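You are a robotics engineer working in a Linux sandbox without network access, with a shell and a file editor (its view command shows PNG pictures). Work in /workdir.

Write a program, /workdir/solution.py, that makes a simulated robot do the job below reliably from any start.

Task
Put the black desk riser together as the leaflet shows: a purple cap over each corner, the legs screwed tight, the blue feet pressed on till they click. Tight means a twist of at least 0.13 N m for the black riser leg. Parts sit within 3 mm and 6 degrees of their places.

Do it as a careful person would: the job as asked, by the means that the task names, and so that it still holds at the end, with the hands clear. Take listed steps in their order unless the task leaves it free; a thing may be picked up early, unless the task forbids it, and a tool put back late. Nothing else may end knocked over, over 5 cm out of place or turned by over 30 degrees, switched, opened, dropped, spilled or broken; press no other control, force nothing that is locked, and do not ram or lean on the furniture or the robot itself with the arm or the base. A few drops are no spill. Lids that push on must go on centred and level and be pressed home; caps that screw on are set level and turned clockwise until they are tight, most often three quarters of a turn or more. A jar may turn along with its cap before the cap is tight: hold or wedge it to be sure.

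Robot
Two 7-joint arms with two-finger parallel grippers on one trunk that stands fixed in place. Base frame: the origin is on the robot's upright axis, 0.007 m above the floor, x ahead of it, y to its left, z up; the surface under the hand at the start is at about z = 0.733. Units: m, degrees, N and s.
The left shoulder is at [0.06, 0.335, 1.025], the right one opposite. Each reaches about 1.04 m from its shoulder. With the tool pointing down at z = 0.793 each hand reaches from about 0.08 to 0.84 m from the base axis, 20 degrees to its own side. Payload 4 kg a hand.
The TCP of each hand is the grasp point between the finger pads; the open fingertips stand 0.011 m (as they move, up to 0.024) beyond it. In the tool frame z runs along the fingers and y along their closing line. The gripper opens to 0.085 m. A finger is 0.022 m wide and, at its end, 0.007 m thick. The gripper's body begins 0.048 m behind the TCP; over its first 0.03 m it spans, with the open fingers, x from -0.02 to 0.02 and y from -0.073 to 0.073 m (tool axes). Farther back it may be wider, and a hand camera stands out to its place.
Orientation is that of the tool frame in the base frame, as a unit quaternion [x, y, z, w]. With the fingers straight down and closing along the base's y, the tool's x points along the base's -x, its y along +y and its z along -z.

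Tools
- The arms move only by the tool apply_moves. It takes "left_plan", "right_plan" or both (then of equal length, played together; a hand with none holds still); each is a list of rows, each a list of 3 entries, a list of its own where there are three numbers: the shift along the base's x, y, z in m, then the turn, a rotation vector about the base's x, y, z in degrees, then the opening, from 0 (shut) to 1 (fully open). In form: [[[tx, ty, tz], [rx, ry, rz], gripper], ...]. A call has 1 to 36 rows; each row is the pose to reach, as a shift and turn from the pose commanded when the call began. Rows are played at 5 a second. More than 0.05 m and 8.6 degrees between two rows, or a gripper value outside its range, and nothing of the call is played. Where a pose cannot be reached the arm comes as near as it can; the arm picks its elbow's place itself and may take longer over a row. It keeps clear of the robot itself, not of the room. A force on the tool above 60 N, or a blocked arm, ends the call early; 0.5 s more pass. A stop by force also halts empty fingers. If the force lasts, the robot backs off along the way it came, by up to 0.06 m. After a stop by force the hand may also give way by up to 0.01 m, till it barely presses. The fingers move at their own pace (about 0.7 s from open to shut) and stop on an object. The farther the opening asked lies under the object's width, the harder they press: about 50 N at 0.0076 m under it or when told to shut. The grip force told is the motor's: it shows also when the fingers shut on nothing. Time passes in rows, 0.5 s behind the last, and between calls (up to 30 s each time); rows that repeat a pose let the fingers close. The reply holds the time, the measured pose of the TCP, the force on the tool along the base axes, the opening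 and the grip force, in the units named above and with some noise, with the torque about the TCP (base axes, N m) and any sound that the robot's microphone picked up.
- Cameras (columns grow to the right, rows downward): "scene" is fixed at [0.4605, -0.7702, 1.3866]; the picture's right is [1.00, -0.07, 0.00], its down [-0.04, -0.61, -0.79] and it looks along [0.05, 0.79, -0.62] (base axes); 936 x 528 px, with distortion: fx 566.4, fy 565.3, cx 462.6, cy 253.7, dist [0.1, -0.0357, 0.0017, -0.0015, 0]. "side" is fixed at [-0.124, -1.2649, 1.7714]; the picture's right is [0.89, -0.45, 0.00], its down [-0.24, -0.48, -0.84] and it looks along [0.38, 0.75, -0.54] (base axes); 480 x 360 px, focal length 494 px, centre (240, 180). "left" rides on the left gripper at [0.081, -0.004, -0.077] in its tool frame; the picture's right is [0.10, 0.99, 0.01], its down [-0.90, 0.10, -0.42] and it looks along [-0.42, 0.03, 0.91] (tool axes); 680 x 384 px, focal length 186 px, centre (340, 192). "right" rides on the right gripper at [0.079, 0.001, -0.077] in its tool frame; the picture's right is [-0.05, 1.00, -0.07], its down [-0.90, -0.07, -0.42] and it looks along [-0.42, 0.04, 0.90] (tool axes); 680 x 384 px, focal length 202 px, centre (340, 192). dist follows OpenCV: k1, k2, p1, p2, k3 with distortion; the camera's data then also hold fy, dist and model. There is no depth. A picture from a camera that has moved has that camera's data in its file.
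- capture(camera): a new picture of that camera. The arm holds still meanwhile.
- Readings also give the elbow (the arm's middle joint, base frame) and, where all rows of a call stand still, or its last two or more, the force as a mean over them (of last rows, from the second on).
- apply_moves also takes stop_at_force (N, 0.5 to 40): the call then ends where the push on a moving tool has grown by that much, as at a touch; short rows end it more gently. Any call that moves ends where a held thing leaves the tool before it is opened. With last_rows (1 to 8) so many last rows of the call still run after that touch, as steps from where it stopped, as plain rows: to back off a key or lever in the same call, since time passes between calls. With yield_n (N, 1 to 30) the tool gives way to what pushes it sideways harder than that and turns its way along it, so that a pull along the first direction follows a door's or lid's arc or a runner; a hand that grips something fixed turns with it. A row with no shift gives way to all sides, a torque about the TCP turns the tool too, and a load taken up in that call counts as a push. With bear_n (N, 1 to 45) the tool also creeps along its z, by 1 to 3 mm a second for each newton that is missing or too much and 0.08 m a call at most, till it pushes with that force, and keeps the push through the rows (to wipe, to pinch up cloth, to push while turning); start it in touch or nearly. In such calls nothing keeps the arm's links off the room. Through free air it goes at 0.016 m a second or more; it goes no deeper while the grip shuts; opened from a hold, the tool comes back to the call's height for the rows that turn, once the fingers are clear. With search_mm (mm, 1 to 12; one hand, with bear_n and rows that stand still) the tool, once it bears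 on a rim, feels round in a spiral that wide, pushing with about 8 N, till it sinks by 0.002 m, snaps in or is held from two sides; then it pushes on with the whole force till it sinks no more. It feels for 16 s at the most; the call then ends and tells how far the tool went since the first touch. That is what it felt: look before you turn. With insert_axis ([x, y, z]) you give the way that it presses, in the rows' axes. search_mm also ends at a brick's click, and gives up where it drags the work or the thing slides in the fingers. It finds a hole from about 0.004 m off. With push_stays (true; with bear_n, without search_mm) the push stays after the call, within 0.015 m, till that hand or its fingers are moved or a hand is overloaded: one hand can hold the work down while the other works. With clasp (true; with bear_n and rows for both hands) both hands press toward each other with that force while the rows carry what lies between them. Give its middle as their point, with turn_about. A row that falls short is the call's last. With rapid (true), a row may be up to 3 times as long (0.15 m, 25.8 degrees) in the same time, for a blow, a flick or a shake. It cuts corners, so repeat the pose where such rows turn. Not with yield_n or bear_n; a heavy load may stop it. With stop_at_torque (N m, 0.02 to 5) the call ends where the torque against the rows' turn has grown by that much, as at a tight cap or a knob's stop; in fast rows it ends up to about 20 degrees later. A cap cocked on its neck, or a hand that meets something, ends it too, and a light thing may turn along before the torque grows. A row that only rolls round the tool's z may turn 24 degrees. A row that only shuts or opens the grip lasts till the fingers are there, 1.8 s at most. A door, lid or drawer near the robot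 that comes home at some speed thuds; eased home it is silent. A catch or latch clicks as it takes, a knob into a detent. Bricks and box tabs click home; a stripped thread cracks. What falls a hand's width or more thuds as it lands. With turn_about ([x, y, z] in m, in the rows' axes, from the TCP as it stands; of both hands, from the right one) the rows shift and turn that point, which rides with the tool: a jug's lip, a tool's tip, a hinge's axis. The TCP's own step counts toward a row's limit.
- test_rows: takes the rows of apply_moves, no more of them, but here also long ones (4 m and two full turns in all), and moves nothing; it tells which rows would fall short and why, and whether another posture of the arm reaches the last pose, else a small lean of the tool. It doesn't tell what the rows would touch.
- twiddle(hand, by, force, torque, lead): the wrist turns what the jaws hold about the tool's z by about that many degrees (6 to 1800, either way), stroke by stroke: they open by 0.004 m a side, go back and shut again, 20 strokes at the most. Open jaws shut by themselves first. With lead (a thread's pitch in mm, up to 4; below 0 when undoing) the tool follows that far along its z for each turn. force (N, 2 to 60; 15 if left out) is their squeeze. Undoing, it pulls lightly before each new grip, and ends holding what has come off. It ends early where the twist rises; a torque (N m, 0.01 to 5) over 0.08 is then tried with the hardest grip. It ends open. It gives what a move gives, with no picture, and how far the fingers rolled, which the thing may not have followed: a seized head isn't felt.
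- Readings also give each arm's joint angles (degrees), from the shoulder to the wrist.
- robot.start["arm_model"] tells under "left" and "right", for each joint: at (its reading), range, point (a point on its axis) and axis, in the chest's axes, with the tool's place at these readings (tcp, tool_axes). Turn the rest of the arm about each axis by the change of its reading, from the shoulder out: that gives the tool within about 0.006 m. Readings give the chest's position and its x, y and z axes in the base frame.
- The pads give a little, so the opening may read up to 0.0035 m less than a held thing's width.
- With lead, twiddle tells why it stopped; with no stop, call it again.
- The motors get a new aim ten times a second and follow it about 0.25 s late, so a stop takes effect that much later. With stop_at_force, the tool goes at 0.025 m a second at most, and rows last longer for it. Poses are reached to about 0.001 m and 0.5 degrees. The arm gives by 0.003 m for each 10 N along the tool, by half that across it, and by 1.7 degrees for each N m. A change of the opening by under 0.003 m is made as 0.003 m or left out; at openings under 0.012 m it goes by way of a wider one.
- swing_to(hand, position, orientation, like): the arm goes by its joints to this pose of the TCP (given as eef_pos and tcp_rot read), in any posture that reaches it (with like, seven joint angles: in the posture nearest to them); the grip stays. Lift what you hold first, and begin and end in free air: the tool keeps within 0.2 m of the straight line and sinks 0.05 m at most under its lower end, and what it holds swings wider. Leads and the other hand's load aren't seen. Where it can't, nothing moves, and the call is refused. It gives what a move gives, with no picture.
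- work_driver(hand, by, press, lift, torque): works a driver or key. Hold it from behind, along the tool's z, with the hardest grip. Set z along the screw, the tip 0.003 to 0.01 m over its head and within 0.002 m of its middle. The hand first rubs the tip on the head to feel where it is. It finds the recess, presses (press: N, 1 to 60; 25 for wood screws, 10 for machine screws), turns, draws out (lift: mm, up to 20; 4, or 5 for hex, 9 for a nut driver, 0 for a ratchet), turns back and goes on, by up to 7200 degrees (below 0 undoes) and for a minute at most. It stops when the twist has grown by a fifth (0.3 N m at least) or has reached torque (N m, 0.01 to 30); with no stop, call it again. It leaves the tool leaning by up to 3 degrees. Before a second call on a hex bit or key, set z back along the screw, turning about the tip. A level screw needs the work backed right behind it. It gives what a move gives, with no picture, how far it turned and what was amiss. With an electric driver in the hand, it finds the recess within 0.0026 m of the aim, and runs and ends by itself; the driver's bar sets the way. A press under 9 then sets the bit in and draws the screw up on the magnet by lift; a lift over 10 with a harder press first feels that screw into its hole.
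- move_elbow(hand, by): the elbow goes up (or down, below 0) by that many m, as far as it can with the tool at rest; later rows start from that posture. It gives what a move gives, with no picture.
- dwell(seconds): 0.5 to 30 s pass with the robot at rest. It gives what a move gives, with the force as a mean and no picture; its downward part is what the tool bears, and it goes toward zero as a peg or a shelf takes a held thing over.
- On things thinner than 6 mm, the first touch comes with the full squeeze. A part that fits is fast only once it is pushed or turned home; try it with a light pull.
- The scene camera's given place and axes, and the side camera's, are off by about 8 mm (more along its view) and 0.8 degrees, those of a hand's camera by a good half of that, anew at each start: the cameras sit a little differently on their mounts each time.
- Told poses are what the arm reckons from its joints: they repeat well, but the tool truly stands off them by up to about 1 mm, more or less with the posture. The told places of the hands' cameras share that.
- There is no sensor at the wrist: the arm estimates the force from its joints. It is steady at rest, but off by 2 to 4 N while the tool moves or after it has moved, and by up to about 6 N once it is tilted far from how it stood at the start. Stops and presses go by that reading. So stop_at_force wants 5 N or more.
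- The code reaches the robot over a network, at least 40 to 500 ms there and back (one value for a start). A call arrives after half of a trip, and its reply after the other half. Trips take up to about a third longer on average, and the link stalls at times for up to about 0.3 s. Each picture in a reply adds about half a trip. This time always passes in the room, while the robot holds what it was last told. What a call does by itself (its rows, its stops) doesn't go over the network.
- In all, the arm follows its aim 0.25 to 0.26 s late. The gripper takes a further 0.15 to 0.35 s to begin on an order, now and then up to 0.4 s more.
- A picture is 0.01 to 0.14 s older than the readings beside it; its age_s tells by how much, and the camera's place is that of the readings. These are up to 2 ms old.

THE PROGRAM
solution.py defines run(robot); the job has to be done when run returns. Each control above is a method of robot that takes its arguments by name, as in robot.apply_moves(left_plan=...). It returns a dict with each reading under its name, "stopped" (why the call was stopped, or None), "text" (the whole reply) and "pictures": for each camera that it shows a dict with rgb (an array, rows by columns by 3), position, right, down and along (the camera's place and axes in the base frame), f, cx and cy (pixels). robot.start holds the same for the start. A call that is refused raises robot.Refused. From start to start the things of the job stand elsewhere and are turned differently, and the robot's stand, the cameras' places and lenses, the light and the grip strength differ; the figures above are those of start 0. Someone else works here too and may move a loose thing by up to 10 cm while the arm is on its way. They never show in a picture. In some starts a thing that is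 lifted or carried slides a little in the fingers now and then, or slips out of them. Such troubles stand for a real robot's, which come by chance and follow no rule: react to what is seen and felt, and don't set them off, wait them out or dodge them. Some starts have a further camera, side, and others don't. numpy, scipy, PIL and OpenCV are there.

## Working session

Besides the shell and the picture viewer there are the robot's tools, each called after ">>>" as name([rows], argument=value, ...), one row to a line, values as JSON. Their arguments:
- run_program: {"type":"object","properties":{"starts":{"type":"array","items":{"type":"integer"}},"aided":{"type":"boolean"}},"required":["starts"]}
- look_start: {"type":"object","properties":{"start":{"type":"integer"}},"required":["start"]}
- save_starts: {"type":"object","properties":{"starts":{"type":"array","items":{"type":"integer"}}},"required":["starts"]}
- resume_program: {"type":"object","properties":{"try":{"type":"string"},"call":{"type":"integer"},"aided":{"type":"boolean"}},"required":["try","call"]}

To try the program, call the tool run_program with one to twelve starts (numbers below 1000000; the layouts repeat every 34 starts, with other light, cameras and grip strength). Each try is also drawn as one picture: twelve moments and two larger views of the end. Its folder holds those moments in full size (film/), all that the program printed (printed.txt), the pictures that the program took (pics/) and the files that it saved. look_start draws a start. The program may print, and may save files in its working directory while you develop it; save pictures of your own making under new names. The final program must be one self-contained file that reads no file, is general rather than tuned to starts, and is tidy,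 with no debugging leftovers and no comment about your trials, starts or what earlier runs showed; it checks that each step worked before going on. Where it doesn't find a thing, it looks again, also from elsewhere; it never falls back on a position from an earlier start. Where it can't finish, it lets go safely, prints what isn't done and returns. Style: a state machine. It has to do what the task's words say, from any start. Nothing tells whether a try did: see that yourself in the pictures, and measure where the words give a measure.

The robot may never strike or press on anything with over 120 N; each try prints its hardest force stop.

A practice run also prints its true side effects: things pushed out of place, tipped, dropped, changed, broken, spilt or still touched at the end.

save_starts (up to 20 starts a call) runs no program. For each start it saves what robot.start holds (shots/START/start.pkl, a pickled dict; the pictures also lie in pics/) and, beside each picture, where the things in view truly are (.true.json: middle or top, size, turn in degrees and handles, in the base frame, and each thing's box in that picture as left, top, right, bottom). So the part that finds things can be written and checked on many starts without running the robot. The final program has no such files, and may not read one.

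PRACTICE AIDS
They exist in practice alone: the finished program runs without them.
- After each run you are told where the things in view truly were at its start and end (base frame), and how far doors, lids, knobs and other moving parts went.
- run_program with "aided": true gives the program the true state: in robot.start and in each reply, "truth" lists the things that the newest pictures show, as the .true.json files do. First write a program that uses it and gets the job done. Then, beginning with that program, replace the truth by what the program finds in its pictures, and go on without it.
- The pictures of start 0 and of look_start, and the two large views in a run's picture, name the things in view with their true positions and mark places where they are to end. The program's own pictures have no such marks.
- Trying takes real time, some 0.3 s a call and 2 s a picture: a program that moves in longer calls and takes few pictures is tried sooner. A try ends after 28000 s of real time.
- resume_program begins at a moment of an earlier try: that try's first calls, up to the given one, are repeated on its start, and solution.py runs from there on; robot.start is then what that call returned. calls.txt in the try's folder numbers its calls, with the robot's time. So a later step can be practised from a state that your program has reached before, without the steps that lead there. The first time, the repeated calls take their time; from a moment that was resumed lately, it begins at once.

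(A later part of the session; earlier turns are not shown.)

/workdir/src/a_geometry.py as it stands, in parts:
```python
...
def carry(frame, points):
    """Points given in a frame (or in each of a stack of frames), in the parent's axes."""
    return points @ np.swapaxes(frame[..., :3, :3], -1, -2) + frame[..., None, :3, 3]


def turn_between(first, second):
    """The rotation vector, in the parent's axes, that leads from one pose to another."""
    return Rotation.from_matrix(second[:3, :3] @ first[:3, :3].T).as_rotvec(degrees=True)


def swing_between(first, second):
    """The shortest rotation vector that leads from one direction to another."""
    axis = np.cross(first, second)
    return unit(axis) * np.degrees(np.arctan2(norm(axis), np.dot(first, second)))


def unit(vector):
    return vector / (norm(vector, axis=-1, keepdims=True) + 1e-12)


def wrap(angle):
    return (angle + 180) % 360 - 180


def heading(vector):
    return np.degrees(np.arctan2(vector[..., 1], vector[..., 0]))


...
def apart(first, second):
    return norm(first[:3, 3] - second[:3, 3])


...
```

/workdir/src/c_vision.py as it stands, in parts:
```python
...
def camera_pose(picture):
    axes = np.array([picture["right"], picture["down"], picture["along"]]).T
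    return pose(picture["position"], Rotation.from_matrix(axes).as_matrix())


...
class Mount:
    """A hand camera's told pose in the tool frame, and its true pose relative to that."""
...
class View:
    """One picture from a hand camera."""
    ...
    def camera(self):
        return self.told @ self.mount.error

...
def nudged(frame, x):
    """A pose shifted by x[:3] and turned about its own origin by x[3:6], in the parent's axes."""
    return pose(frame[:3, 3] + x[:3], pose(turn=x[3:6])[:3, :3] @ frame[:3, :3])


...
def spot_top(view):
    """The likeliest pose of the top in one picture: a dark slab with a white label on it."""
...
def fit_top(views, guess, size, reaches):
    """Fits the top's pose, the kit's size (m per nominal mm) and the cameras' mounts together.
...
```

```bash
cd /workdir && cat > src/d_arm.py <<'E'
# ---------------------------------------------------------------------------------------- arms

UPPER_ARM, FOREARM, HAND_LENGTH = 0.4207, 0.3144, 0.3095
FULL_OPENING = 0.085
FLIP = pose(turn=(180, 0, 0))


class Trouble(Exception):
    """A step did not go as planned."""


def tool_pose(place, yaw=0.0, lean=0.0):
    """The tool pointing down with its camera toward yaw; with lean, the fingers point there too."""
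    return pose(place, (0, 0, yaw)) @ pose(turn=(0, -lean, 0)) @ FLIP


class Arm:
    """One arm with its gripper and camera."""

    def __init__(self, robot, name):
        start = robot.start
        self.robot, self.name, self.reply = robot, name, start
        self.shoulder = (np.array(start["chest position"])
                         + np.array(start["arm_model"][name]["point"][1]) @ start["chest axes"])
        self.side = np.sign(self.shoulder[1])
        self.home = tool_pose((0.3, 0.35 * self.side, 1.1), 0, -8)
        self.aim = self.pose
        self.opening = FULL_OPENING
        self.mount = Mount(inv(self.pose) @ camera_pose(start["pictures"][name]))

    def read(self, what):
        return np.array(self.reply[f"{self.name}_{what}"])

    @property
    def pose(self):
        return pose(self.read("eef_pos"), Rotation.from_quat(self.read("tcp_rot")).as_matrix())

    def look(self):
        picture = self.robot.capture(camera=self.name)["pictures"][self.name]
        return View(picture, self.mount, self.read("width"))

    def to_wrist(self, tool):
        return tool[..., :3, 3] - HAND_LENGTH * tool[..., :3, 2] - self.shoulder

    def posture(self, tool):
        """With the elbow up: the shoulder-to-wrist span and the wrist's three joint angles."""
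        reach, ahead = self.to_wrist(tool), tool[..., :3, 2]
        span = norm(reach, axis=-1)
        length = np.clip(span, 0.15, UPPER_ARM + FOREARM - 0.002)[..., None]
        hinge = unit(np.cross(UP, reach))
        along = (FOREARM ** 2 - UPPER_ARM ** 2 + length ** 2) / (2 * length)
        forearm = unit(along * unit(reach)
                       - np.sqrt(FOREARM ** 2 - along ** 2) * np.cross(unit(reach), hinge))
        bend_axis = unit(np.cross(forearm, ahead))

        def angle(first, second, axis):
            return np.degrees(np.arctan2(np.sum(np.cross(first, second) * axis, -1),
                                         np.sum(first * second, -1)))

        return (span, angle(hinge, bend_axis, forearm), angle(forearm, ahead, bend_axis),
                angle(-tool[..., :3, 1], bend_axis, ahead))

    def strain(self, tool):
        """A cost that grows toward the arm's limits and is infinite beyond them."""
        span, swivel, bend, roll = self.posture(tool)
        load = np.stack([(span - 0.685) / 0.037, (0.31 - span) / 0.04, (np.abs(swivel) - 60) / 45,
                         (30 - bend) / 16, (bend - 100) / 13, (np.abs(roll) - 80) / 85])
        return np.where(load.max(0) > 1, np.inf, np.sum(np.maximum(load, 0) ** 2, 0))

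    def within_reach(self, tool):
        """The pose itself, or the same with the wrist leaning as far in as it must."""
        for _ in range(40):
            reach = self.to_wrist(tool)
            if norm(reach) <= 0.723:
                break
            tool = nudged(tool, np.r_[0, 0, 0, 1.5 * unit(np.cross(tool[:3, 2], reach))])
        return tool

    def winding(self, tool):
        """A pose as place, swing from straight down and yaw, wound as the wrist joint allows."""
        swing = swing_between(-UP, tool[:3, 2])
        yaw = heading((pose(turn=-swing) @ tool)[:3, 0])
        wound = heading(self.to_wrist(tool)) + self.posture(tool)[3]
        return np.r_[tool[:3, 3], swing, wound + wrap(yaw - wound)]

    def route(self, stations):
        """Closely spaced poses through some stations."""
        path = []
        for first, last in itertools.pairwise(map(self.winding, stations)):
            change = last - first
            count = int(max(norm(change[:3]) / 0.008, norm(change[3:]) / 2)) + 1
            for state in np.linspace(first, last, count + 1)[1:]:
                tool = pose(state[:3], state[3:6]) @ tool_pose((0, 0, 0), state[6])
                path.append(self.within_reach(tool))
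        return path

    def play(self, path, **options):
        """Plays poses as the rows of one call. Returns whether something stopped it."""
        rows = [[(tool[:3, 3] - self.aim[:3, 3]).tolist(), turn_between(self.aim, tool).tolist(),
                 float(np.clip(self.opening / FULL_OPENING, 0, 1))] for tool in path]
        self.reply = self.robot.apply_moves(**{self.name + "_plan": rows}, **options)
        stopped = bool(self.reply["stopped"])
        self.aim = self.pose if stopped or "out of reach" in self.reply["text"] else path[-1]
        return stopped

    def follow(self, path):
        """Goes along closely spaced poses through free air."""
        rows = [self.aim]
        for tool, following in itertools.pairwise(path):
            if apart(rows[-1], following) > 0.04 or norm(turn_between(rows[-1], following)) > 8.4:
                rows.append(tool)
        rows = rows[1:] + path[-1:]
        for first in range(0, len(rows), 20):
            if self.play(rows[first:first + 20]):
                raise Trouble(f"the {self.name} arm was {self.reply['stopped']}")
        if apart(self.pose, path[-1]) > 0.015:
            raise Trouble(f"the {self.name} arm did not get where it should")

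    def slide(self, goal, step=0.02, rest=0, **options):
        """Goes straight to a pose nearby. Returns whether something stopped it."""
        change = np.r_[goal[:3, 3] - self.aim[:3, 3], turn_between(self.aim, goal)]
        count = min(30, int(max(norm(change[:3]) / step, norm(change[3:]) / 8)) + 1)
        shares = np.minimum(np.arange(1, count + rest + 1) / count, 1)
        return self.play([nudged(self.aim, share * change) for share in shares], **options)

    def shift(self, way, **options):
        return self.slide(pose(way) @ self.aim, **options)

    def settle(self, goal):
        """Brings the measured pose, not just the commanded one, to a goal in free air."""
        for _ in range(3):
            if apart(self.pose, goal) < 0.0003 and norm(turn_between(self.pose, goal)) < 0.25:
                break
            self.slide(goal @ inv(self.pose) @ self.aim, step=0.01, rest=1)

    def grip(self, opening):
        self.opening = opening
        self.play([self.aim])

    def swing_home(self):
        """Goes home by the joints, which also unwinds the wrist and rights the elbow."""
        self.reply = self.robot.swing_to(
            hand=self.name, position=self.home[:3, 3].tolist(),
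            orientation=Rotation.from_matrix(self.home[:3, :3]).as_quat().tolist(),
            like=[0, 0, 0, 100, 0, 90, 0])
        self.aim = self.home


E
cat > dev/hooks_survey.py <<'E'

def run(robot):
    import pickle, time
    t0=time.time()
    arms=[Arm(robot,n) for n in ('left','right')]
    log=[]
    def look(a,tag):
        p=robot.capture(camera=a.name)['pictures'][a.name]
        log.append(dict(tag=tag,hand=a.name,picture=p,width=float(a.read('width')),told=a.mount.told))
        print(tag,a.name,a.reply['t'],a.read('joint angles'),np.round(a.posture(a.pose),2),round(time.time()-t0))
        return View(p,a.mount,a.read('width'))
    views=[look(a,'start') for a in arms]
    for a in arms: a.swing_home(); views.append(look(a,'home'))
    top,size,_,sh=max((fit_top([v],spot_top(v),MM,[10,8,5,3,2,2]) for v in views[:2]),key=lambda r:r[3])
    c=top[:3,3]
    for a in arms:
        az=heading(c-a.shoulder); F=pose(c,(0,0,az)); out=-a.side*top[:3,0]; fw=top[:3,1]
        def at(x,y,z): return carry(F,np.array([[x,y*a.side,z]]))[0]
        P=[(c+out*.30-fw*.14+.29*UP,0,25),(c+out*.30+fw*.06+.29*UP,0,30),(c+out*.1+fw*.0+.29*UP,0,45),
           (at(-.06,0,.2),-100,0),(at(-.06,0,.19),-70,25),(at(-.03,0,.15),0,30),(at(-.06,0,.19),70,25),(at(-.06,0,.2),110,0),(c-fw*.17+.27*UP,30,15)]
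        for p,y,l in P:
            T=a.within_reach(tool_pose(p,heading(p-a.shoulder)+y*a.side,l))
            try: a.follow(a.route([a.aim,T]))
            except Trouble as e: print('TROUBLE',e,a.reply['text'])
            look(a,'survey')
        a.follow(a.route([a.aim,a.home]))
    pickle.dump(log,open('log.pkl','wb'))
E
cat src/*.py dev/hooks_survey.py > solution.py; python3 --version
```

```text
Python 3.13.15
```

>>> run_program(starts=[3,5,9,12,16,19,26,27,28,29,31,32])

```text
start 3: the program ran to its end; ended at 80 s after 44 calls; force stops 0; side effects: none; picture: runs/012_start3/film.png
truly, at the start (base frame, m): black riser top middle [0.52, -0.062, 0.759], turned -102.0 degrees; purple corner cap middle [0.408, 0.36, 0.766], turned 28.0 degrees; purple corner cap middle [0.721, 0.351, 0.766], turned 56.0 degrees; purple corner cap middle [0.398, 0.238, 0.766], turned 178.0 degrees; purple corner cap middle [0.618, 0.233, 0.77], turned -54.0 degrees; black riser leg middle [0.505, -0.298, 0.814], turned -91.0 degrees; blue foot middle [0.791, 0.208, 0.759], turned 146.0 degrees; black riser leg middle [0.524, -0.381, 0.814], turned 95.0 degrees; blue foot middle [0.391, 0.106, 0.759], turned -8.0 degrees; black riser leg middle [0.424, -0.323, 0.814], turned -125.0 degrees; blue foot middle [0.551, -0.359, 0.768], turned -41.0 degrees; black riser leg middle [0.446, -0.386, 0.814], turned 0.0 degrees; blue foot middle [0.555, -0.459, 0.768], turned 109.0 degrees; leg board middle [0.455, -0.356, 0.757], turned -90.0 degrees; corner cap board middle [0.547, 0.294, 0.762], turned -98.0 degrees; riser leaflet middle [0.772, -0.125, 0.88], turned -99.0 degrees
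truly, at the end (base frame, m): black riser top middle [0.52, -0.062, 0.759], turned -102.0 degrees; purple corner cap middle [0.408, 0.36, 0.766], turned 28.0 degrees; purple corner cap middle [0.721, 0.351, 0.766], turned 56.0 degrees; purple corner cap middle [0.398, 0.238, 0.766], turned 178.0 degrees; purple corner cap middle [0.618, 0.233, 0.77], turned -54.0 degrees; black riser leg middle [0.505, -0.298, 0.814], turned -91.0 degrees; blue foot middle [0.791, 0.208, 0.759], turned 146.0 degrees; black riser leg middle [0.524, -0.381, 0.814], turned 95.0 degrees; blue foot middle [0.391, 0.106, 0.759], turned -8.0 degrees; black riser leg middle [0.424, -0.323, 0.814], turned -125.0 degrees; blue foot middle [0.551, -0.359, 0.768], turned -41.0 degrees; black riser leg middle [0.446, -0.386, 0.814], turned 0.0 degrees; blue foot middle [0.555, -0.459, 0.768], turned 109.0 degrees; leg board middle [0.455, -0.356, 0.757], turned -90.0 degrees; corner cap board middle [0.547, 0.294, 0.762], turned -98.0 degrees
start left 0.0 [ 16.   23.8 -24.3  80.3   9.8  78.  139.5] [   0.56   -0.     77.4  -147.32] 1
start right 0.0 [  38.5   26.5   68.8   84.1  -24.7   85.9 -150.1] [ 5.5000e-01  1.0000e-02  8.0000e+01 -1.7554e+02] 1
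home left 8.7 [ -0.2  -4.    3.7 100.9   0.8  91.1   3.8] [ 0.47  0.41 91.12 -2.87] 7
home right 18.0 [  3.5  -4.    7.3 100.9   0.9  91.1   3.8] [ 0.47 -0.35 91.27  3.33] 14
survey left 21.5 [  6.1  -2.1  -3.8 116.3  -1.5  40.9   2.7] [ 0.4  -0.36 40.96 -0.53] 18
survey left 24.2 [ 8.7 21.5 -3.4 89.6  1.8 39.  -0.8] [5.300e-01 3.000e-02 3.892e+01 1.700e-01] 20
survey left 26.7 [ 25.9  13.3  -6.5 111.8   6.8  10.   -5.5] [0.42 1.15 9.86 1.05] 22
survey left 31.0 [ 22.7  42.  -34.7  70.9  23.1  73.9  84.6] [   0.6    -0.27   71.07 -100.39] 26
survey left 33.4 [  4.5  42.4 -40.2  81.3   1.7  57.3  75.4] [  0.56 -28.68  62.03 -97.5 ] 28
survey left 36.8 [ 4.020e+01  2.980e+01 -1.000e-01  1.062e+02 -1.500e+00  1.390e+01
  2.200e+00] [ 0.45 -0.08 14.15 -0.13] 31
survey left 40.4 [ 78.8  40.4  43.4  84.2  -3.2  56.5 -72.4] [ 0.56 28.31 61.7  97.47] 34
survey left 42.9 [ 62.3  41.5  42.   73.  -27.2  75.3 -89.7] [  0.6    0.2   70.85 110.1 ] 37
survey left 46.7 [ 76.6  15.7  26.9  97.2   0.6  55.7 -30.8] [ 0.5  10.36 56.56 40.58] 39
survey right 52.0 [  0.4 -23.3   1.1 130.9  -0.3  47.6   1.8] [ 3.200e-01 -9.000e-02  4.793e+01 -1.000e-02] 44
survey right 54.5 [ -1.3   3.4   5.  113.1  -1.7  33.7   2.4] [ 4.100e-01  5.000e-02  3.355e+01 -1.000e-02] 46
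survey right 57.2 [ 11.4   0.8  -8.4 126.7  -4.8   7.4   5.6] [ 0.34 -2.14  7.51 -2.36] 48
survey right 61.6 [ 11.1  30.5 -28.1  88.9  15.3  64.6  87.5] [  0.53   0.    62.85 100.14] 51
survey right 63.9 [ -8.9  31.4 -33.1  97.6 -10.3  51.4  86.7] [  0.49  30.31  56.35 103.62] 54
survey right 67.2 [ 31.2  22.2   3.1 120.6 -14.5   7.6  15.2] [0.38 0.12 7.38 0.01] 56
survey right 70.6 [ 84.2  37.9  62.3 100.4 -12.3  51.1 -63.7] [   0.49  -30.29   56.41 -103.73] 59
survey right 73.1 [ 65.3  37.3  60.4  90.8 -33.4  71.9 -79.2] [   0.53   -0.21   63.17 -110.08] 61
survey right 77.1 [ 90.   10.6  46.3 105.7  -0.4  53.8 -29.2] [  0.46 -10.68  54.77 -41.64] 63

start 5: the program ran to its end; ended at 76 s after 44 calls; force stops 0; side effects: none; picture: runs/012_start5/film.png
truly, at the start (base frame, m): black riser top middle [0.565, -0.172, 0.749], turned -113.0 degrees; purple corner cap middle [0.512, 0.141, 0.755], turned 51.0 degrees; purple corner cap middle [0.421, -0.013, 0.751], turned -52.0 degrees; purple corner cap middle [0.766, 0.053, 0.755], turned 174.0 degrees; purple corner cap middle [0.778, 0.261, 0.751], turned -162.0 degrees; black riser leg middle [0.586, -0.433, 0.803], turned 97.0 degrees; blue foot middle [0.626, 0.219, 0.758], turned 91.0 degrees; black riser leg middle [0.505, -0.552, 0.803], turned -42.0 degrees; blue foot middle [0.813, 0.113, 0.749], turned 152.0 degrees; black riser leg middle [0.499, -0.387, 0.803], turned -146.0 degrees; blue foot middle [0.613, -0.555, 0.749], turned 127.0 degrees; black riser leg middle [0.428, -0.509, 0.803], turned 50.0 degrees; blue foot middle [0.379, -0.282, 0.749], turned -119.0 degrees; leg board middle [0.479, -0.46, 0.746], turned -120.0 degrees; corner cap board middle [0.637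, 0.151, 0.751], turned -96.0 degrees; riser leaflet middle [0.868, -0.238, 0.87], turned -106.0 degrees
truly, at the end (base frame, m): black riser top middle [0.565, -0.172, 0.749], turned -113.0 degrees; purple corner cap middle [0.512, 0.141, 0.755], turned 51.0 degrees; purple corner cap middle [0.421, -0.013, 0.751], turned -52.0 degrees; purple corner cap middle [0.766, 0.053, 0.755], turned 174.0 degrees; purple corner cap middle [0.778, 0.261, 0.751], turned -162.0 degrees; black riser leg middle [0.586, -0.433, 0.803], turned 97.0 degrees; blue foot middle [0.626, 0.219, 0.758], turned 91.0 degrees; black riser leg middle [0.505, -0.552, 0.803], turned -42.0 degrees; blue foot middle [0.813, 0.113, 0.749], turned 152.0 degrees; black riser leg middle [0.499, -0.387, 0.803], turned -146.0 degrees; blue foot middle [0.613, -0.555, 0.749], turned 127.0 degrees; black riser leg middle [0.428, -0.509, 0.803], turned 50.0 degrees; blue foot middle [0.379, -0.282, 0.749], turned -119.0 degrees; leg board middle [0.479, -0.46, 0.746], turned -120.0 degrees
start left 0.0 [ 39.   18.1  -5.9  87.1   2.1  74.8 134.9] [   0.54    0.25   74.76 -135.87] 1
start right 0.0 [  27.2   31.4   64.4   83.9  -28.3   82.3 -142.3] [   0.56    0.     75.37 -169.07] 1
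home left 8.1 [ -0.2  -4.1   3.6 101.    0.9  90.8   4.1] [ 0.47  0.57 90.85 -3.48] 7
home right 16.7 [  1.7  -4.    5.7 101.    0.7  91.    3.8] [ 0.47 -0.22 91.03  3.18] 14
survey left 20.8 [13.6 14.3 -6.9 97.7  2.4 43.4 -1.2] [ 4.900e-01 -1.000e-02  4.332e+01 -9.000e-02] 18
survey left 23.2 [17.4 38.2 -5.4 61.7  4.4 50.3 -2. ] [ 0.63  0.06 49.97  0.  ] 21
survey left 25.7 [32.2 26.7 -6.7 91.6  9.  16.8 -6.7] [ 0.52  0.31 16.85  0.08] 23
survey left 30.0 [ 35.9  56.9 -31.4  38.4  25.8  89.   90.4] [   0.69   -0.15   86.97 -100.08] 27
survey left 32.3 [ 18.9  54.7 -38.3  54.6   7.1  70.   71.9] [  0.65 -25.78  72.46 -88.63] 29
survey left 35.3 [42.4 40.8 -3.6 84.6  4.6 24.7 -2.8] [ 0.55  0.1  24.83 -0.  ] 32
survey left 38.4 [ 68.9  51.   30.9  57.2   0.6  69.2 -74.6] [ 0.65 25.93 72.7  88.77] 34
survey left 40.9 [  52.9   54.8   26.6   39.8  -21.3   88.4 -100.8] [  0.69   0.22  86.92 110.03] 37
survey left 44.1 [ 63.4  26.8  11.8  79.5   2.8  61.1 -32.3] [ 0.57  9.67 61.87 38.23] 40
survey right 50.1 [ -5.2 -22.3   6.3 130.5   4.1  47.   -4.1] [ 0.32  0.32 47.27  0.39] 45
survey right 52.4 [ -6.    4.5  13.5 112.3  -3.4  33.6   4. ] [ 0.42  0.26 33.57  0.22] 47
survey right 55.0 [  5.9   0.6  -0.8 127.  -10.4   7.5  11.6] [0.34 3.18 7.3  3.5 ] 49
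survey right 59.1 [  3.1  28.9 -20.7  89.8  10.8  63.3  91.5] [  0.52   0.28  62.46 100.48] 53
survey right 61.2 [-16.3  29.3 -25.1  98.5 -16.   52.1  91.7] [  0.48  30.33  56.05 103.66] 55
survey right 64.3 [ 21.4  21.8   6.1 121.6 -21.8   7.1  22. ] [ 0.37 -2.96  6.62 -3.28] 57
survey right 67.4 [ 74.8  40.5  68.3 101.4 -18.1  51.6 -58.1] [   0.48  -30.65   55.95 -104.21] 60
survey right 69.7 [ 55.6  39.4  66.2  91.7 -37.1  73.9 -75.8] [   0.52    0.     62.9  -110.08] 62
survey right 73.3 [ 86.5  10.8  56.8 107.3  -2.3  53.5 -26.9] [  0.45 -11.29  54.4  -42.45] 65

start 9: the program ran to its end; ended at 75 s after 44 calls; force stops 0; side effects: none; picture: runs/012_start9/film.png
truly, at the start (base frame, m): black riser top middle [0.583, -0.034, 0.749], turned -117.0 degrees; purple corner cap middle [0.546, 0.309, 0.762], turned -75.0 degrees; purple corner cap middle [0.431, 0.066, 0.751], turned -27.0 degrees; purple corner cap middle [0.655, 0.373, 0.755], turned -104.0 degrees; purple corner cap middle [0.633, 0.201, 0.762], turned -135.0 degrees; black riser leg middle [0.564, -0.313, 0.802], turned -65.0 degrees; blue foot middle [0.755, 0.279, 0.758], turned -80.0 degrees; black riser leg middle [0.541, -0.389, 0.802], turned -32.0 degrees; blue foot middle [0.807, 0.141, 0.749], turned 51.0 degrees; black riser leg middle [0.503, -0.267, 0.802], turned -6.0 degrees; blue foot middle [0.336, -0.343, 0.749], turned 86.0 degrees; black riser leg middle [0.457, -0.372, 0.802], turned -71.0 degrees; blue foot middle [0.653, -0.411, 0.749], turned 155.0 degrees; leg board middle [0.496, -0.33, 0.747], turned -96.0 degrees; corner cap board middle [0.622, 0.257, 0.752], turned -95.0 degrees; riser leaflet middle [0.828, -0.122, 0.871], turned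 -104.0 degrees
truly, at the end (base frame, m): black riser top middle [0.583, -0.034, 0.749], turned -117.0 degrees; purple corner cap middle [0.546, 0.309, 0.762], turned -75.0 degrees; purple corner cap middle [0.431, 0.066, 0.751], turned -27.0 degrees; purple corner cap middle [0.655, 0.373, 0.755], turned -104.0 degrees; purple corner cap middle [0.633, 0.201, 0.762], turned -135.0 degrees; black riser leg middle [0.564, -0.313, 0.802], turned -65.0 degrees; blue foot middle [0.755, 0.279, 0.758], turned -80.0 degrees; black riser leg middle [0.541, -0.389, 0.802], turned -32.0 degrees; blue foot middle [0.807, 0.141, 0.749], turned 51.0 degrees; black riser leg middle [0.503, -0.267, 0.802], turned -6.0 degrees; blue foot middle [0.336, -0.343, 0.749], turned 86.0 degrees; black riser leg middle [0.457, -0.372, 0.802], turned -71.0 degrees; blue foot middle [0.653, -0.411, 0.749], turned 155.0 degrees; leg board middle [0.496, -0.33, 0.747], turned -96.0 degrees
start left 0.0 [-30.1  36.4 -77.3  80.5  35.3  90.2 135.9] [   0.56   -0.     80.49 -167.49] 1
start right 0.0 [-33.2  42.2 -67.6  84.2  39.1  79.7 144. ] [  0.55   0.    68.77 176.32] 1
home left 8.2 [ -2.   -3.7   2.  100.7   0.8  91.2   3.8] [ 0.48  0.52 91.08 -2.76] 8
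home right 16.6 [ -0.8  -4.    3.  100.9   0.9  91.    4.1] [ 0.48 -0.54 91.05  3.2 ] 14
survey left 20.2 [ 2.7 15.9 -0.9 95.5 -0.1 43.9  0.6] [5.000e-01 4.000e-02 4.399e+01 2.400e-01] 18
survey left 22.6 [ 8.7 38.3 -2.  61.6  1.2 50.   0. ] [ 0.64 -0.22 50.41 -0.37] 20
survey left 25.0 [ 23.1  20.8  -3.5 101.1   5.3  13.3  -4.5] [ 0.48  1.73 13.45  1.96] 22
survey left 29.2 [ 20.7  45.  -30.3  63.8  21.4  76.4  86.6] [ 6.3000e-01 -1.0000e-01  7.4630e+01 -1.0003e+02] 26
survey left 31.5 [  3.   44.4 -36.1  75.6   0.2  59.4  75.9] [  0.58 -27.76  63.96 -95.03] 28
survey left 34.7 [ 35.9  32.7   1.7 101.   -3.7  16.3   3.5] [ 0.48  0.3  16.62  0.42] 30
survey left 37.8 [ 71.   44.   43.7  77.8  -5.5  59.4 -70.9] [ 0.59 27.91 64.41 95.  ] 33
survey left 40.1 [ 54.4  45.4  41.8  65.5 -28.7  78.9 -91. ] [  0.63   0.3   74.93 110.04] 36
survey left 43.4 [ 64.8  16.4  28.4  96.8  -0.4  55.7 -30. ] [ 0.5  10.16 56.76 40.08] 38
survey right 48.2 [  6.8 -20.5  -6.8 129.7  -6.4  46.1   9.3] [ 0.33 -0.25 45.44 -0.27] 42
survey right 50.7 [ -1.3   1.4  -0.5 115.6  -1.4  33.3   2.3] [ 0.4   0.33 33.38  0.44] 45
survey right 53.0 [ 15.8   7.5  -7.6 119.8   4.    7.7  -3. ] [ 0.38 -0.08  7.76  0.12] 47
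survey right 57.1 [ 12.   40.3 -32.   73.6  20.8  72.1  85.6] [  0.59   0.3   70.11 100.62] 50
survey right 59.3 [ -6.3  40.1 -37.4  84.4  -1.4  55.5  77.2] [ 0.55 28.64 60.61 97.68] 52
survey right 62.4 [ 30.   28.9   1.7 108.2  -5.4  13.    5.6] [ 0.44  0.3  13.35  0.32] 55
survey right 65.5 [ 71.2  41.2  49.4  86.6  -7.6  55.7 -68.9] [  0.55 -28.82  60.87 -98.2 ] 58
survey right 67.9 [ 53.5  41.3  46.4  75.8 -29.7  75.1 -87.3] [   0.59    0.     69.81 -109.81] 60
survey right 71.6 [ 69.   23.4  28.6  87.3  -4.6  58.5 -26.6] [  0.54  -9.83  59.34 -38.86] 63

start 12: the program ran to its end; ended at 87 s after 44 calls; force stops 0; side effects: none; picture: runs/012_start12/film.png
truly, at the start (base frame, m): black riser top middle [0.699, 0.154, 0.741], turned -78.0 degrees; purple corner cap middle [0.469, 0.505, 0.747], turned -73.0 degrees; purple corner cap middle [0.449, 0.378, 0.753], turned -13.0 degrees; purple corner cap middle [0.567, 0.483, 0.754], turned 92.0 degrees; purple corner cap middle [0.659, 0.345, 0.753], turned -165.0 degrees; black riser leg middle [0.805, -0.137, 0.794], turned 155.0 degrees; blue foot middle [0.734, 0.529, 0.742], turned 35.0 degrees; black riser leg middle [0.849, -0.225, 0.794], turned 2.0 degrees; blue foot middle [0.779, 0.421, 0.742], turned 57.0 degrees; black riser leg middle [0.747, -0.117, 0.794], turned 61.0 degrees; blue foot middle [0.583, -0.293, 0.742], turned 143.0 degrees; black riser leg middle [0.757, -0.207, 0.794], turned -107.0 degrees; blue foot middle [0.698, -0.277, 0.75], turned 179.0 degrees; corner cap board middle [0.572, 0.402, 0.745], turned -79.0 degrees
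truly, at the end (base frame, m): black riser top middle [0.699, 0.154, 0.741], turned -78.0 degrees; purple corner cap middle [0.469, 0.505, 0.747], turned -73.0 degrees; purple corner cap middle [0.449, 0.378, 0.753], turned -13.0 degrees; purple corner cap middle [0.567, 0.483, 0.754], turned 92.0 degrees; purple corner cap middle [0.659, 0.345, 0.753], turned -165.0 degrees; black riser leg middle [0.805, -0.137, 0.794], turned 155.0 degrees; blue foot middle [0.734, 0.529, 0.742], turned 35.0 degrees; black riser leg middle [0.849, -0.225, 0.794], turned 2.0 degrees; blue foot middle [0.779, 0.421, 0.742], turned 57.0 degrees; black riser leg middle [0.747, -0.117, 0.794], turned 61.0 degrees; blue foot middle [0.583, -0.293, 0.742], turned 143.0 degrees; black riser leg middle [0.757, -0.207, 0.794], turned -107.0 degrees; blue foot middle [0.698, -0.277, 0.75], turned 179.0 degrees
start left 0.0 [-50.6  24.3 -75.2  90.2  23.6  83.7 154. ] [   0.52   -0.     79.05 -178.49] 1
start right 0.0 [ 21.5  23.6 -17.9  76.1   7.1  81.5 140.9] [  0.58   0.    81.22 146.27] 2
home left 9.8 [ -3.1  -3.9   0.9 100.9   0.8  90.9   3.8] [ 0.48  0.54 90.99 -2.89] 9
home right 18.3 [  2.2  -3.8   6.1 100.8   0.8  91.2   3.8] [ 0.48 -0.34 91.22  3.16] 16
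survey left 22.0 [ -7.2   3.9   4.8 110.4  -1.7  40.9   2.5] [ 0.43 -0.2  40.96 -0.28] 21
survey left 24.9 [-6.6 27.3  7.7 80.6 -6.4 42.6  5.3] [ 0.57  0.13 42.71  0.07] 23
survey left 27.7 [  8.6  18.9   1.7 103.8  -4.1  12.2   4.3] [ 0.47  0.73 12.42  0.63] 26
survey left 32.2 [  5.6  46.7 -23.3  58.   17.1  78.3  90.5] [ 6.5000e-01 -9.0000e-02  7.7690e+01 -1.0027e+02] 29
survey left 34.8 [-11.4  45.5 -29.2  70.2  -4.7  62.4  78.8] [  0.61 -27.43  66.69 -93.06] 32
survey left 38.3 [18.4 34.7  4.5 96.7 -9.4 18.9  8.8] [ 0.5  -0.45 19.17 -0.5 ] 34
survey left 41.9 [ 51.6  47.8  48.1  72.6 -11.2  62.7 -67. ] [ 0.6  27.08 66.48 93.09] 37
survey left 44.7 [ 34.6  48.8  44.5  59.6 -32.   82.5 -90.8] [  0.65   0.16  77.84 109.95] 40
survey left 48.6 [ 51.3  22.6  31.7  88.8  -5.5  58.6 -25.8] [ 0.54  9.83 59.39 39.1 ] 43
survey right 55.1 [14.1 21.6 -2.  87.2  1.  46.4  0. ] [ 0.54 -0.26 46.35 -0.17] 49
survey right 58.0 [14.4 47.9 -0.6 43.   0.5 59.   0.2] [ 0.68 -0.53 59.06 -0.45] 51
survey right 60.7 [28.2 36.  -3.1 74.8  3.7 24.3 -2.2] [ 0.59 -0.46 24.35 -0.54] 54
survey right 65.5 [ 32.   61.9 -24.8  26.3  22.7  83.4  94.7] [  0.72   0.    82.61 100.  ] 57
survey right 68.3 [ 21.7  67.6 -32.8  21.5   6.   85.7  73.9] [ 0.72 24.87 86.7  79.92] 60
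survey right 71.9 [33.5 50.9 -7.1 63.5  8.7 35.8 -5. ] [ 0.63  0.07 35.81 -0.12] 63
survey right 75.5 [ 51.1  63.8  20.8  26.1   5.4  83.3 -75.4] [  0.72 -24.64  85.74 -80.3 ] 66
survey right 78.4 [  39.7   60.1   13.7   27.3  -12.7   82.5 -106. ] [   0.72    0.13   82.8  -109.84] 69
survey right 82.1 [ 48.1  39.2   1.8  57.6   7.5  70.7 -34.6] [  0.65  -8.89  71.23 -35.85] 72

start 16: the program ran to its end; ended at 72 s after 44 calls; force stops 0; side effects: none; picture: runs/012_start16/film.png
truly, at the start (base frame, m): black riser top middle [0.54, 0.129, 0.758], turned -73.0 degrees; purple corner cap middle [0.455, 0.565, 0.761], turned -21.0 degrees; purple corner cap middle [0.334, 0.143, 0.761], turned 127.0 degrees; purple corner cap middle [0.263, 0.452, 0.755], turned 88.0 degrees; purple corner cap middle [0.613, 0.403, 0.761], turned -68.0 degrees; black riser leg middle [0.579, -0.105, 0.814], turned -103.0 degrees; blue foot middle [0.368, 0.554, 0.759], turned 69.0 degrees; black riser leg middle [0.589, -0.19, 0.814], turned 176.0 degrees; blue foot middle [0.287, 0.369, 0.759], turned 94.0 degrees; black riser leg middle [0.513, -0.113, 0.814], turned -94.0 degrees; blue foot middle [0.493, -0.238, 0.768], turned 44.0 degrees; black riser leg middle [0.531, -0.189, 0.814], turned 133.0 degrees; blue foot middle [0.37, -0.06, 0.759], turned -39.0 degrees; corner cap board middle [0.441, 0.416, 0.762], turned -83.0 degrees; leg board middle [0.532, -0.161, 0.756], turned -80.0 degrees; riser leaflet middle [0.793, 0.142, 0.879], turned -85.0 degrees
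truly, at the end (base frame, m): black riser top middle [0.54, 0.129, 0.758], turned -73.0 degrees; purple corner cap middle [0.455, 0.565, 0.761], turned -21.0 degrees; purple corner cap middle [0.334, 0.143, 0.761], turned 127.0 degrees; purple corner cap middle [0.263, 0.452, 0.755], turned 88.0 degrees; purple corner cap middle [0.613, 0.403, 0.761], turned -68.0 degrees; black riser leg middle [0.579, -0.105, 0.814], turned -103.0 degrees; blue foot middle [0.368, 0.554, 0.759], turned 69.0 degrees; black riser leg middle [0.589, -0.19, 0.814], turned 176.0 degrees; blue foot middle [0.287, 0.369, 0.759], turned 94.0 degrees; black riser leg middle [0.513, -0.113, 0.814], turned -94.0 degrees; blue foot middle [0.493, -0.238, 0.768], turned 44.0 degrees; black riser leg middle [0.531, -0.189, 0.814], turned 133.0 degrees; blue foot middle [0.37, -0.06, 0.759], turned -39.0 degrees; corner cap board middle [0.441, 0.416, 0.762], turned -83.0 degrees
start left 0.0 [  10.7   22.8   34.8   82.7  -13.    78.5 -155.4] [  0.56  -0.    77.01 168.24] 1
start right 0.0 [ 4.710e+01  2.270e+01 -1.000e-01  8.220e+01  0.000e+00  7.510e+01
  1.327e+02] [5.6000e-01 8.0000e-02 7.5090e+01 1.3207e+02] 1
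home left 9.3 [  6.7  -4.3  10.1 101.2   1.2  90.9   2.9] [ 0.47  0.39 90.89 -2.66] 8
home right 16.9 [  1.3  -4.2   5.3 101.1   0.8  90.8   4. ] [ 0.47 -0.27 90.93  3.7 ] 14
survey left 19.8 [  3.9 -23.3   7.4 130.8   5.2  47.7  -5.2] [ 0.32 -0.46 47.7  -0.67] 18
survey left 22.1 [  3.1   3.5  16.  113.3  -3.1  33.2   3.7] [ 0.41  0.39 33.11  0.43] 20
survey left 24.2 [ 15.2   0.3   1.6 127.3  -7.3   7.3   8.2] [0.34 2.2  7.2  2.37] 22
survey left 28.1 [ 12.2  28.2 -16.5  89.8   8.3  63.2  93.3] [   0.53   -0.28   62.87 -100.2 ] 26
survey left 30.1 [ -7.2  28.6 -20.9  98.6 -18.9  52.8  94.5] [   0.48  -30.47   56.24 -103.98] 27
survey left 33.0 [ 27.6  21.7   5.9 121.7 -25.    7.1  25.3] [0.37 0.04 6.42 0.15] 30
survey left 36.1 [ 82.   41.5  70.1 101.1 -19.6  52.5 -56.6] [  0.48  30.52  56.5  103.67] 32
survey left 38.2 [ 62.6  39.9  67.6  91.9 -38.2  74.4 -74.6] [  0.52  -0.17  62.69 109.67] 35
survey left 41.7 [ 94.   11.4  58.5 106.8  -3.6  53.8 -25.6] [ 0.46 10.73 54.66 41.68] 38
survey right 46.5 [ 11.    5.6  -4.3 108.1   0.2  41.6   0.6] [ 4.400e-01  2.000e-02  4.158e+01 -1.300e-01] 42
survey right 48.6 [13.5 28.8 -3.4 77.8  2.2 43.8 -0.9] [ 5.700e-01 -4.000e-02  4.348e+01  1.000e-02] 43
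survey right 50.9 [ 28.9  19.6  -6.4 102.6   6.5  12.9  -5. ] [ 0.47  1.08 12.87  1.12] 46
survey right 54.9 [ 28.8  48.4 -33.   57.5  24.3  80.1  86.6] [ 0.64  0.   77.2  99.97] 49
survey right 56.9 [ 11.5  47.7 -38.7  69.6   4.   62.9  73.1] [ 0.6  27.16 66.49 93.13] 51
survey right 60.0 [41.7 34.7 -1.1 96.3  0.9 19.1 -0.3] [ 0.5  -0.63 19.15 -0.9 ] 53
survey right 62.9 [ 74.2  44.9  37.8  72.6  -1.7  61.6 -73.2] [  0.6  -27.61  65.97 -93.65] 56
survey right 65.0 [ 57.6  46.8  34.5  59.3 -24.7  80.4 -94.8] [ 6.4000e-01 -9.0000e-02  7.6950e+01 -1.1002e+02] 57
survey right 68.3 [ 70.   20.9  20.3  89.1   0.3  58.3 -30.5] [  0.53  -9.94  59.1  -39.52] 60

start 19: the program ran to its end; ended at 69 s after 44 calls; force stops 0; side effects: none; picture: runs/012_start19/film.png
truly, at the start (base frame, m): black riser top middle [0.647, 0.234, 0.753], turned -54.0 degrees; purple corner cap middle [0.46, 0.473, 0.764], turned -47.0 degrees; purple corner cap middle [0.754, 0.531, 0.755], turned -44.0 degrees; purple corner cap middle [0.602, 0.587, 0.764], turned -75.0 degrees; purple corner cap middle [0.692, 0.647, 0.755], turned -47.0 degrees; black riser leg middle [0.768, 0.022, 0.804], turned 45.0 degrees; blue foot middle [0.537, 0.662, 0.754], turned 115.0 degrees; black riser leg middle [0.775, -0.081, 0.804], turned 3.0 degrees; blue foot middle [0.428, 0.585, 0.762], turned -73.0 degrees; black riser leg middle [0.683, -0.011, 0.804], turned 88.0 degrees; blue foot middle [0.511, 0.032, 0.754], turned 176.0 degrees; black riser leg middle [0.703, -0.118, 0.804], turned -82.0 degrees; blue foot middle [0.516, -0.02, 0.754], turned -79.0 degrees; corner cap board middle [0.566, 0.522, 0.756], turned -76.0 degrees
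truly, at the end (base frame, m): black riser top middle [0.647, 0.234, 0.753], turned -54.0 degrees; purple corner cap middle [0.46, 0.473, 0.764], turned -47.0 degrees; purple corner cap middle [0.754, 0.531, 0.755], turned -44.0 degrees; purple corner cap middle [0.602, 0.587, 0.764], turned -75.0 degrees; purple corner cap middle [0.692, 0.647, 0.755], turned -47.0 degrees; black riser leg middle [0.768, 0.022, 0.804], turned 45.0 degrees; blue foot middle [0.537, 0.662, 0.754], turned 115.0 degrees; black riser leg middle [0.775, -0.081, 0.804], turned 3.0 degrees; blue foot middle [0.428, 0.585, 0.762], turned -73.0 degrees; black riser leg middle [0.683, -0.011, 0.804], turned 88.0 degrees; blue foot middle [0.511, 0.032, 0.754], turned 176.0 degrees; black riser leg middle [0.703, -0.118, 0.804], turned -82.0 degrees; blue foot middle [0.516, -0.02, 0.754], turned -79.0 degrees
start left 0.0 [  17.2   23.5   53.6   85.3  -18.9   80.7 -142.8] [5.5000e-01 8.0000e-02 7.7330e+01 1.6222e+02] 1
start right 0.0 [  10.    28.6   45.7   83.8  -20.6   76.3 -143. ] [ 5.6000e-01 -4.0000e-02  7.2900e+01 -1.6215e+02] 1
home left 8.3 [  0.5  -4.    4.3 100.9   1.   91.    3.7] [ 0.47  0.51 91.11 -2.81] 8
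home right 16.5 [  0.   -4.1   4.  101.    0.8  90.9   3.9] [ 0.47 -0.31 90.92  3.02] 14
survey left 19.1 [ -3.5 -15.8   6.8 127.2   2.7  43.7  -1.9] [ 0.34 -0.27 43.88 -0.27] 17
survey left 21.0 [ -8.2   8.4  15.5 108.1  -6.4  33.9   6.7] [ 0.44 -0.4  33.6  -0.47] 19
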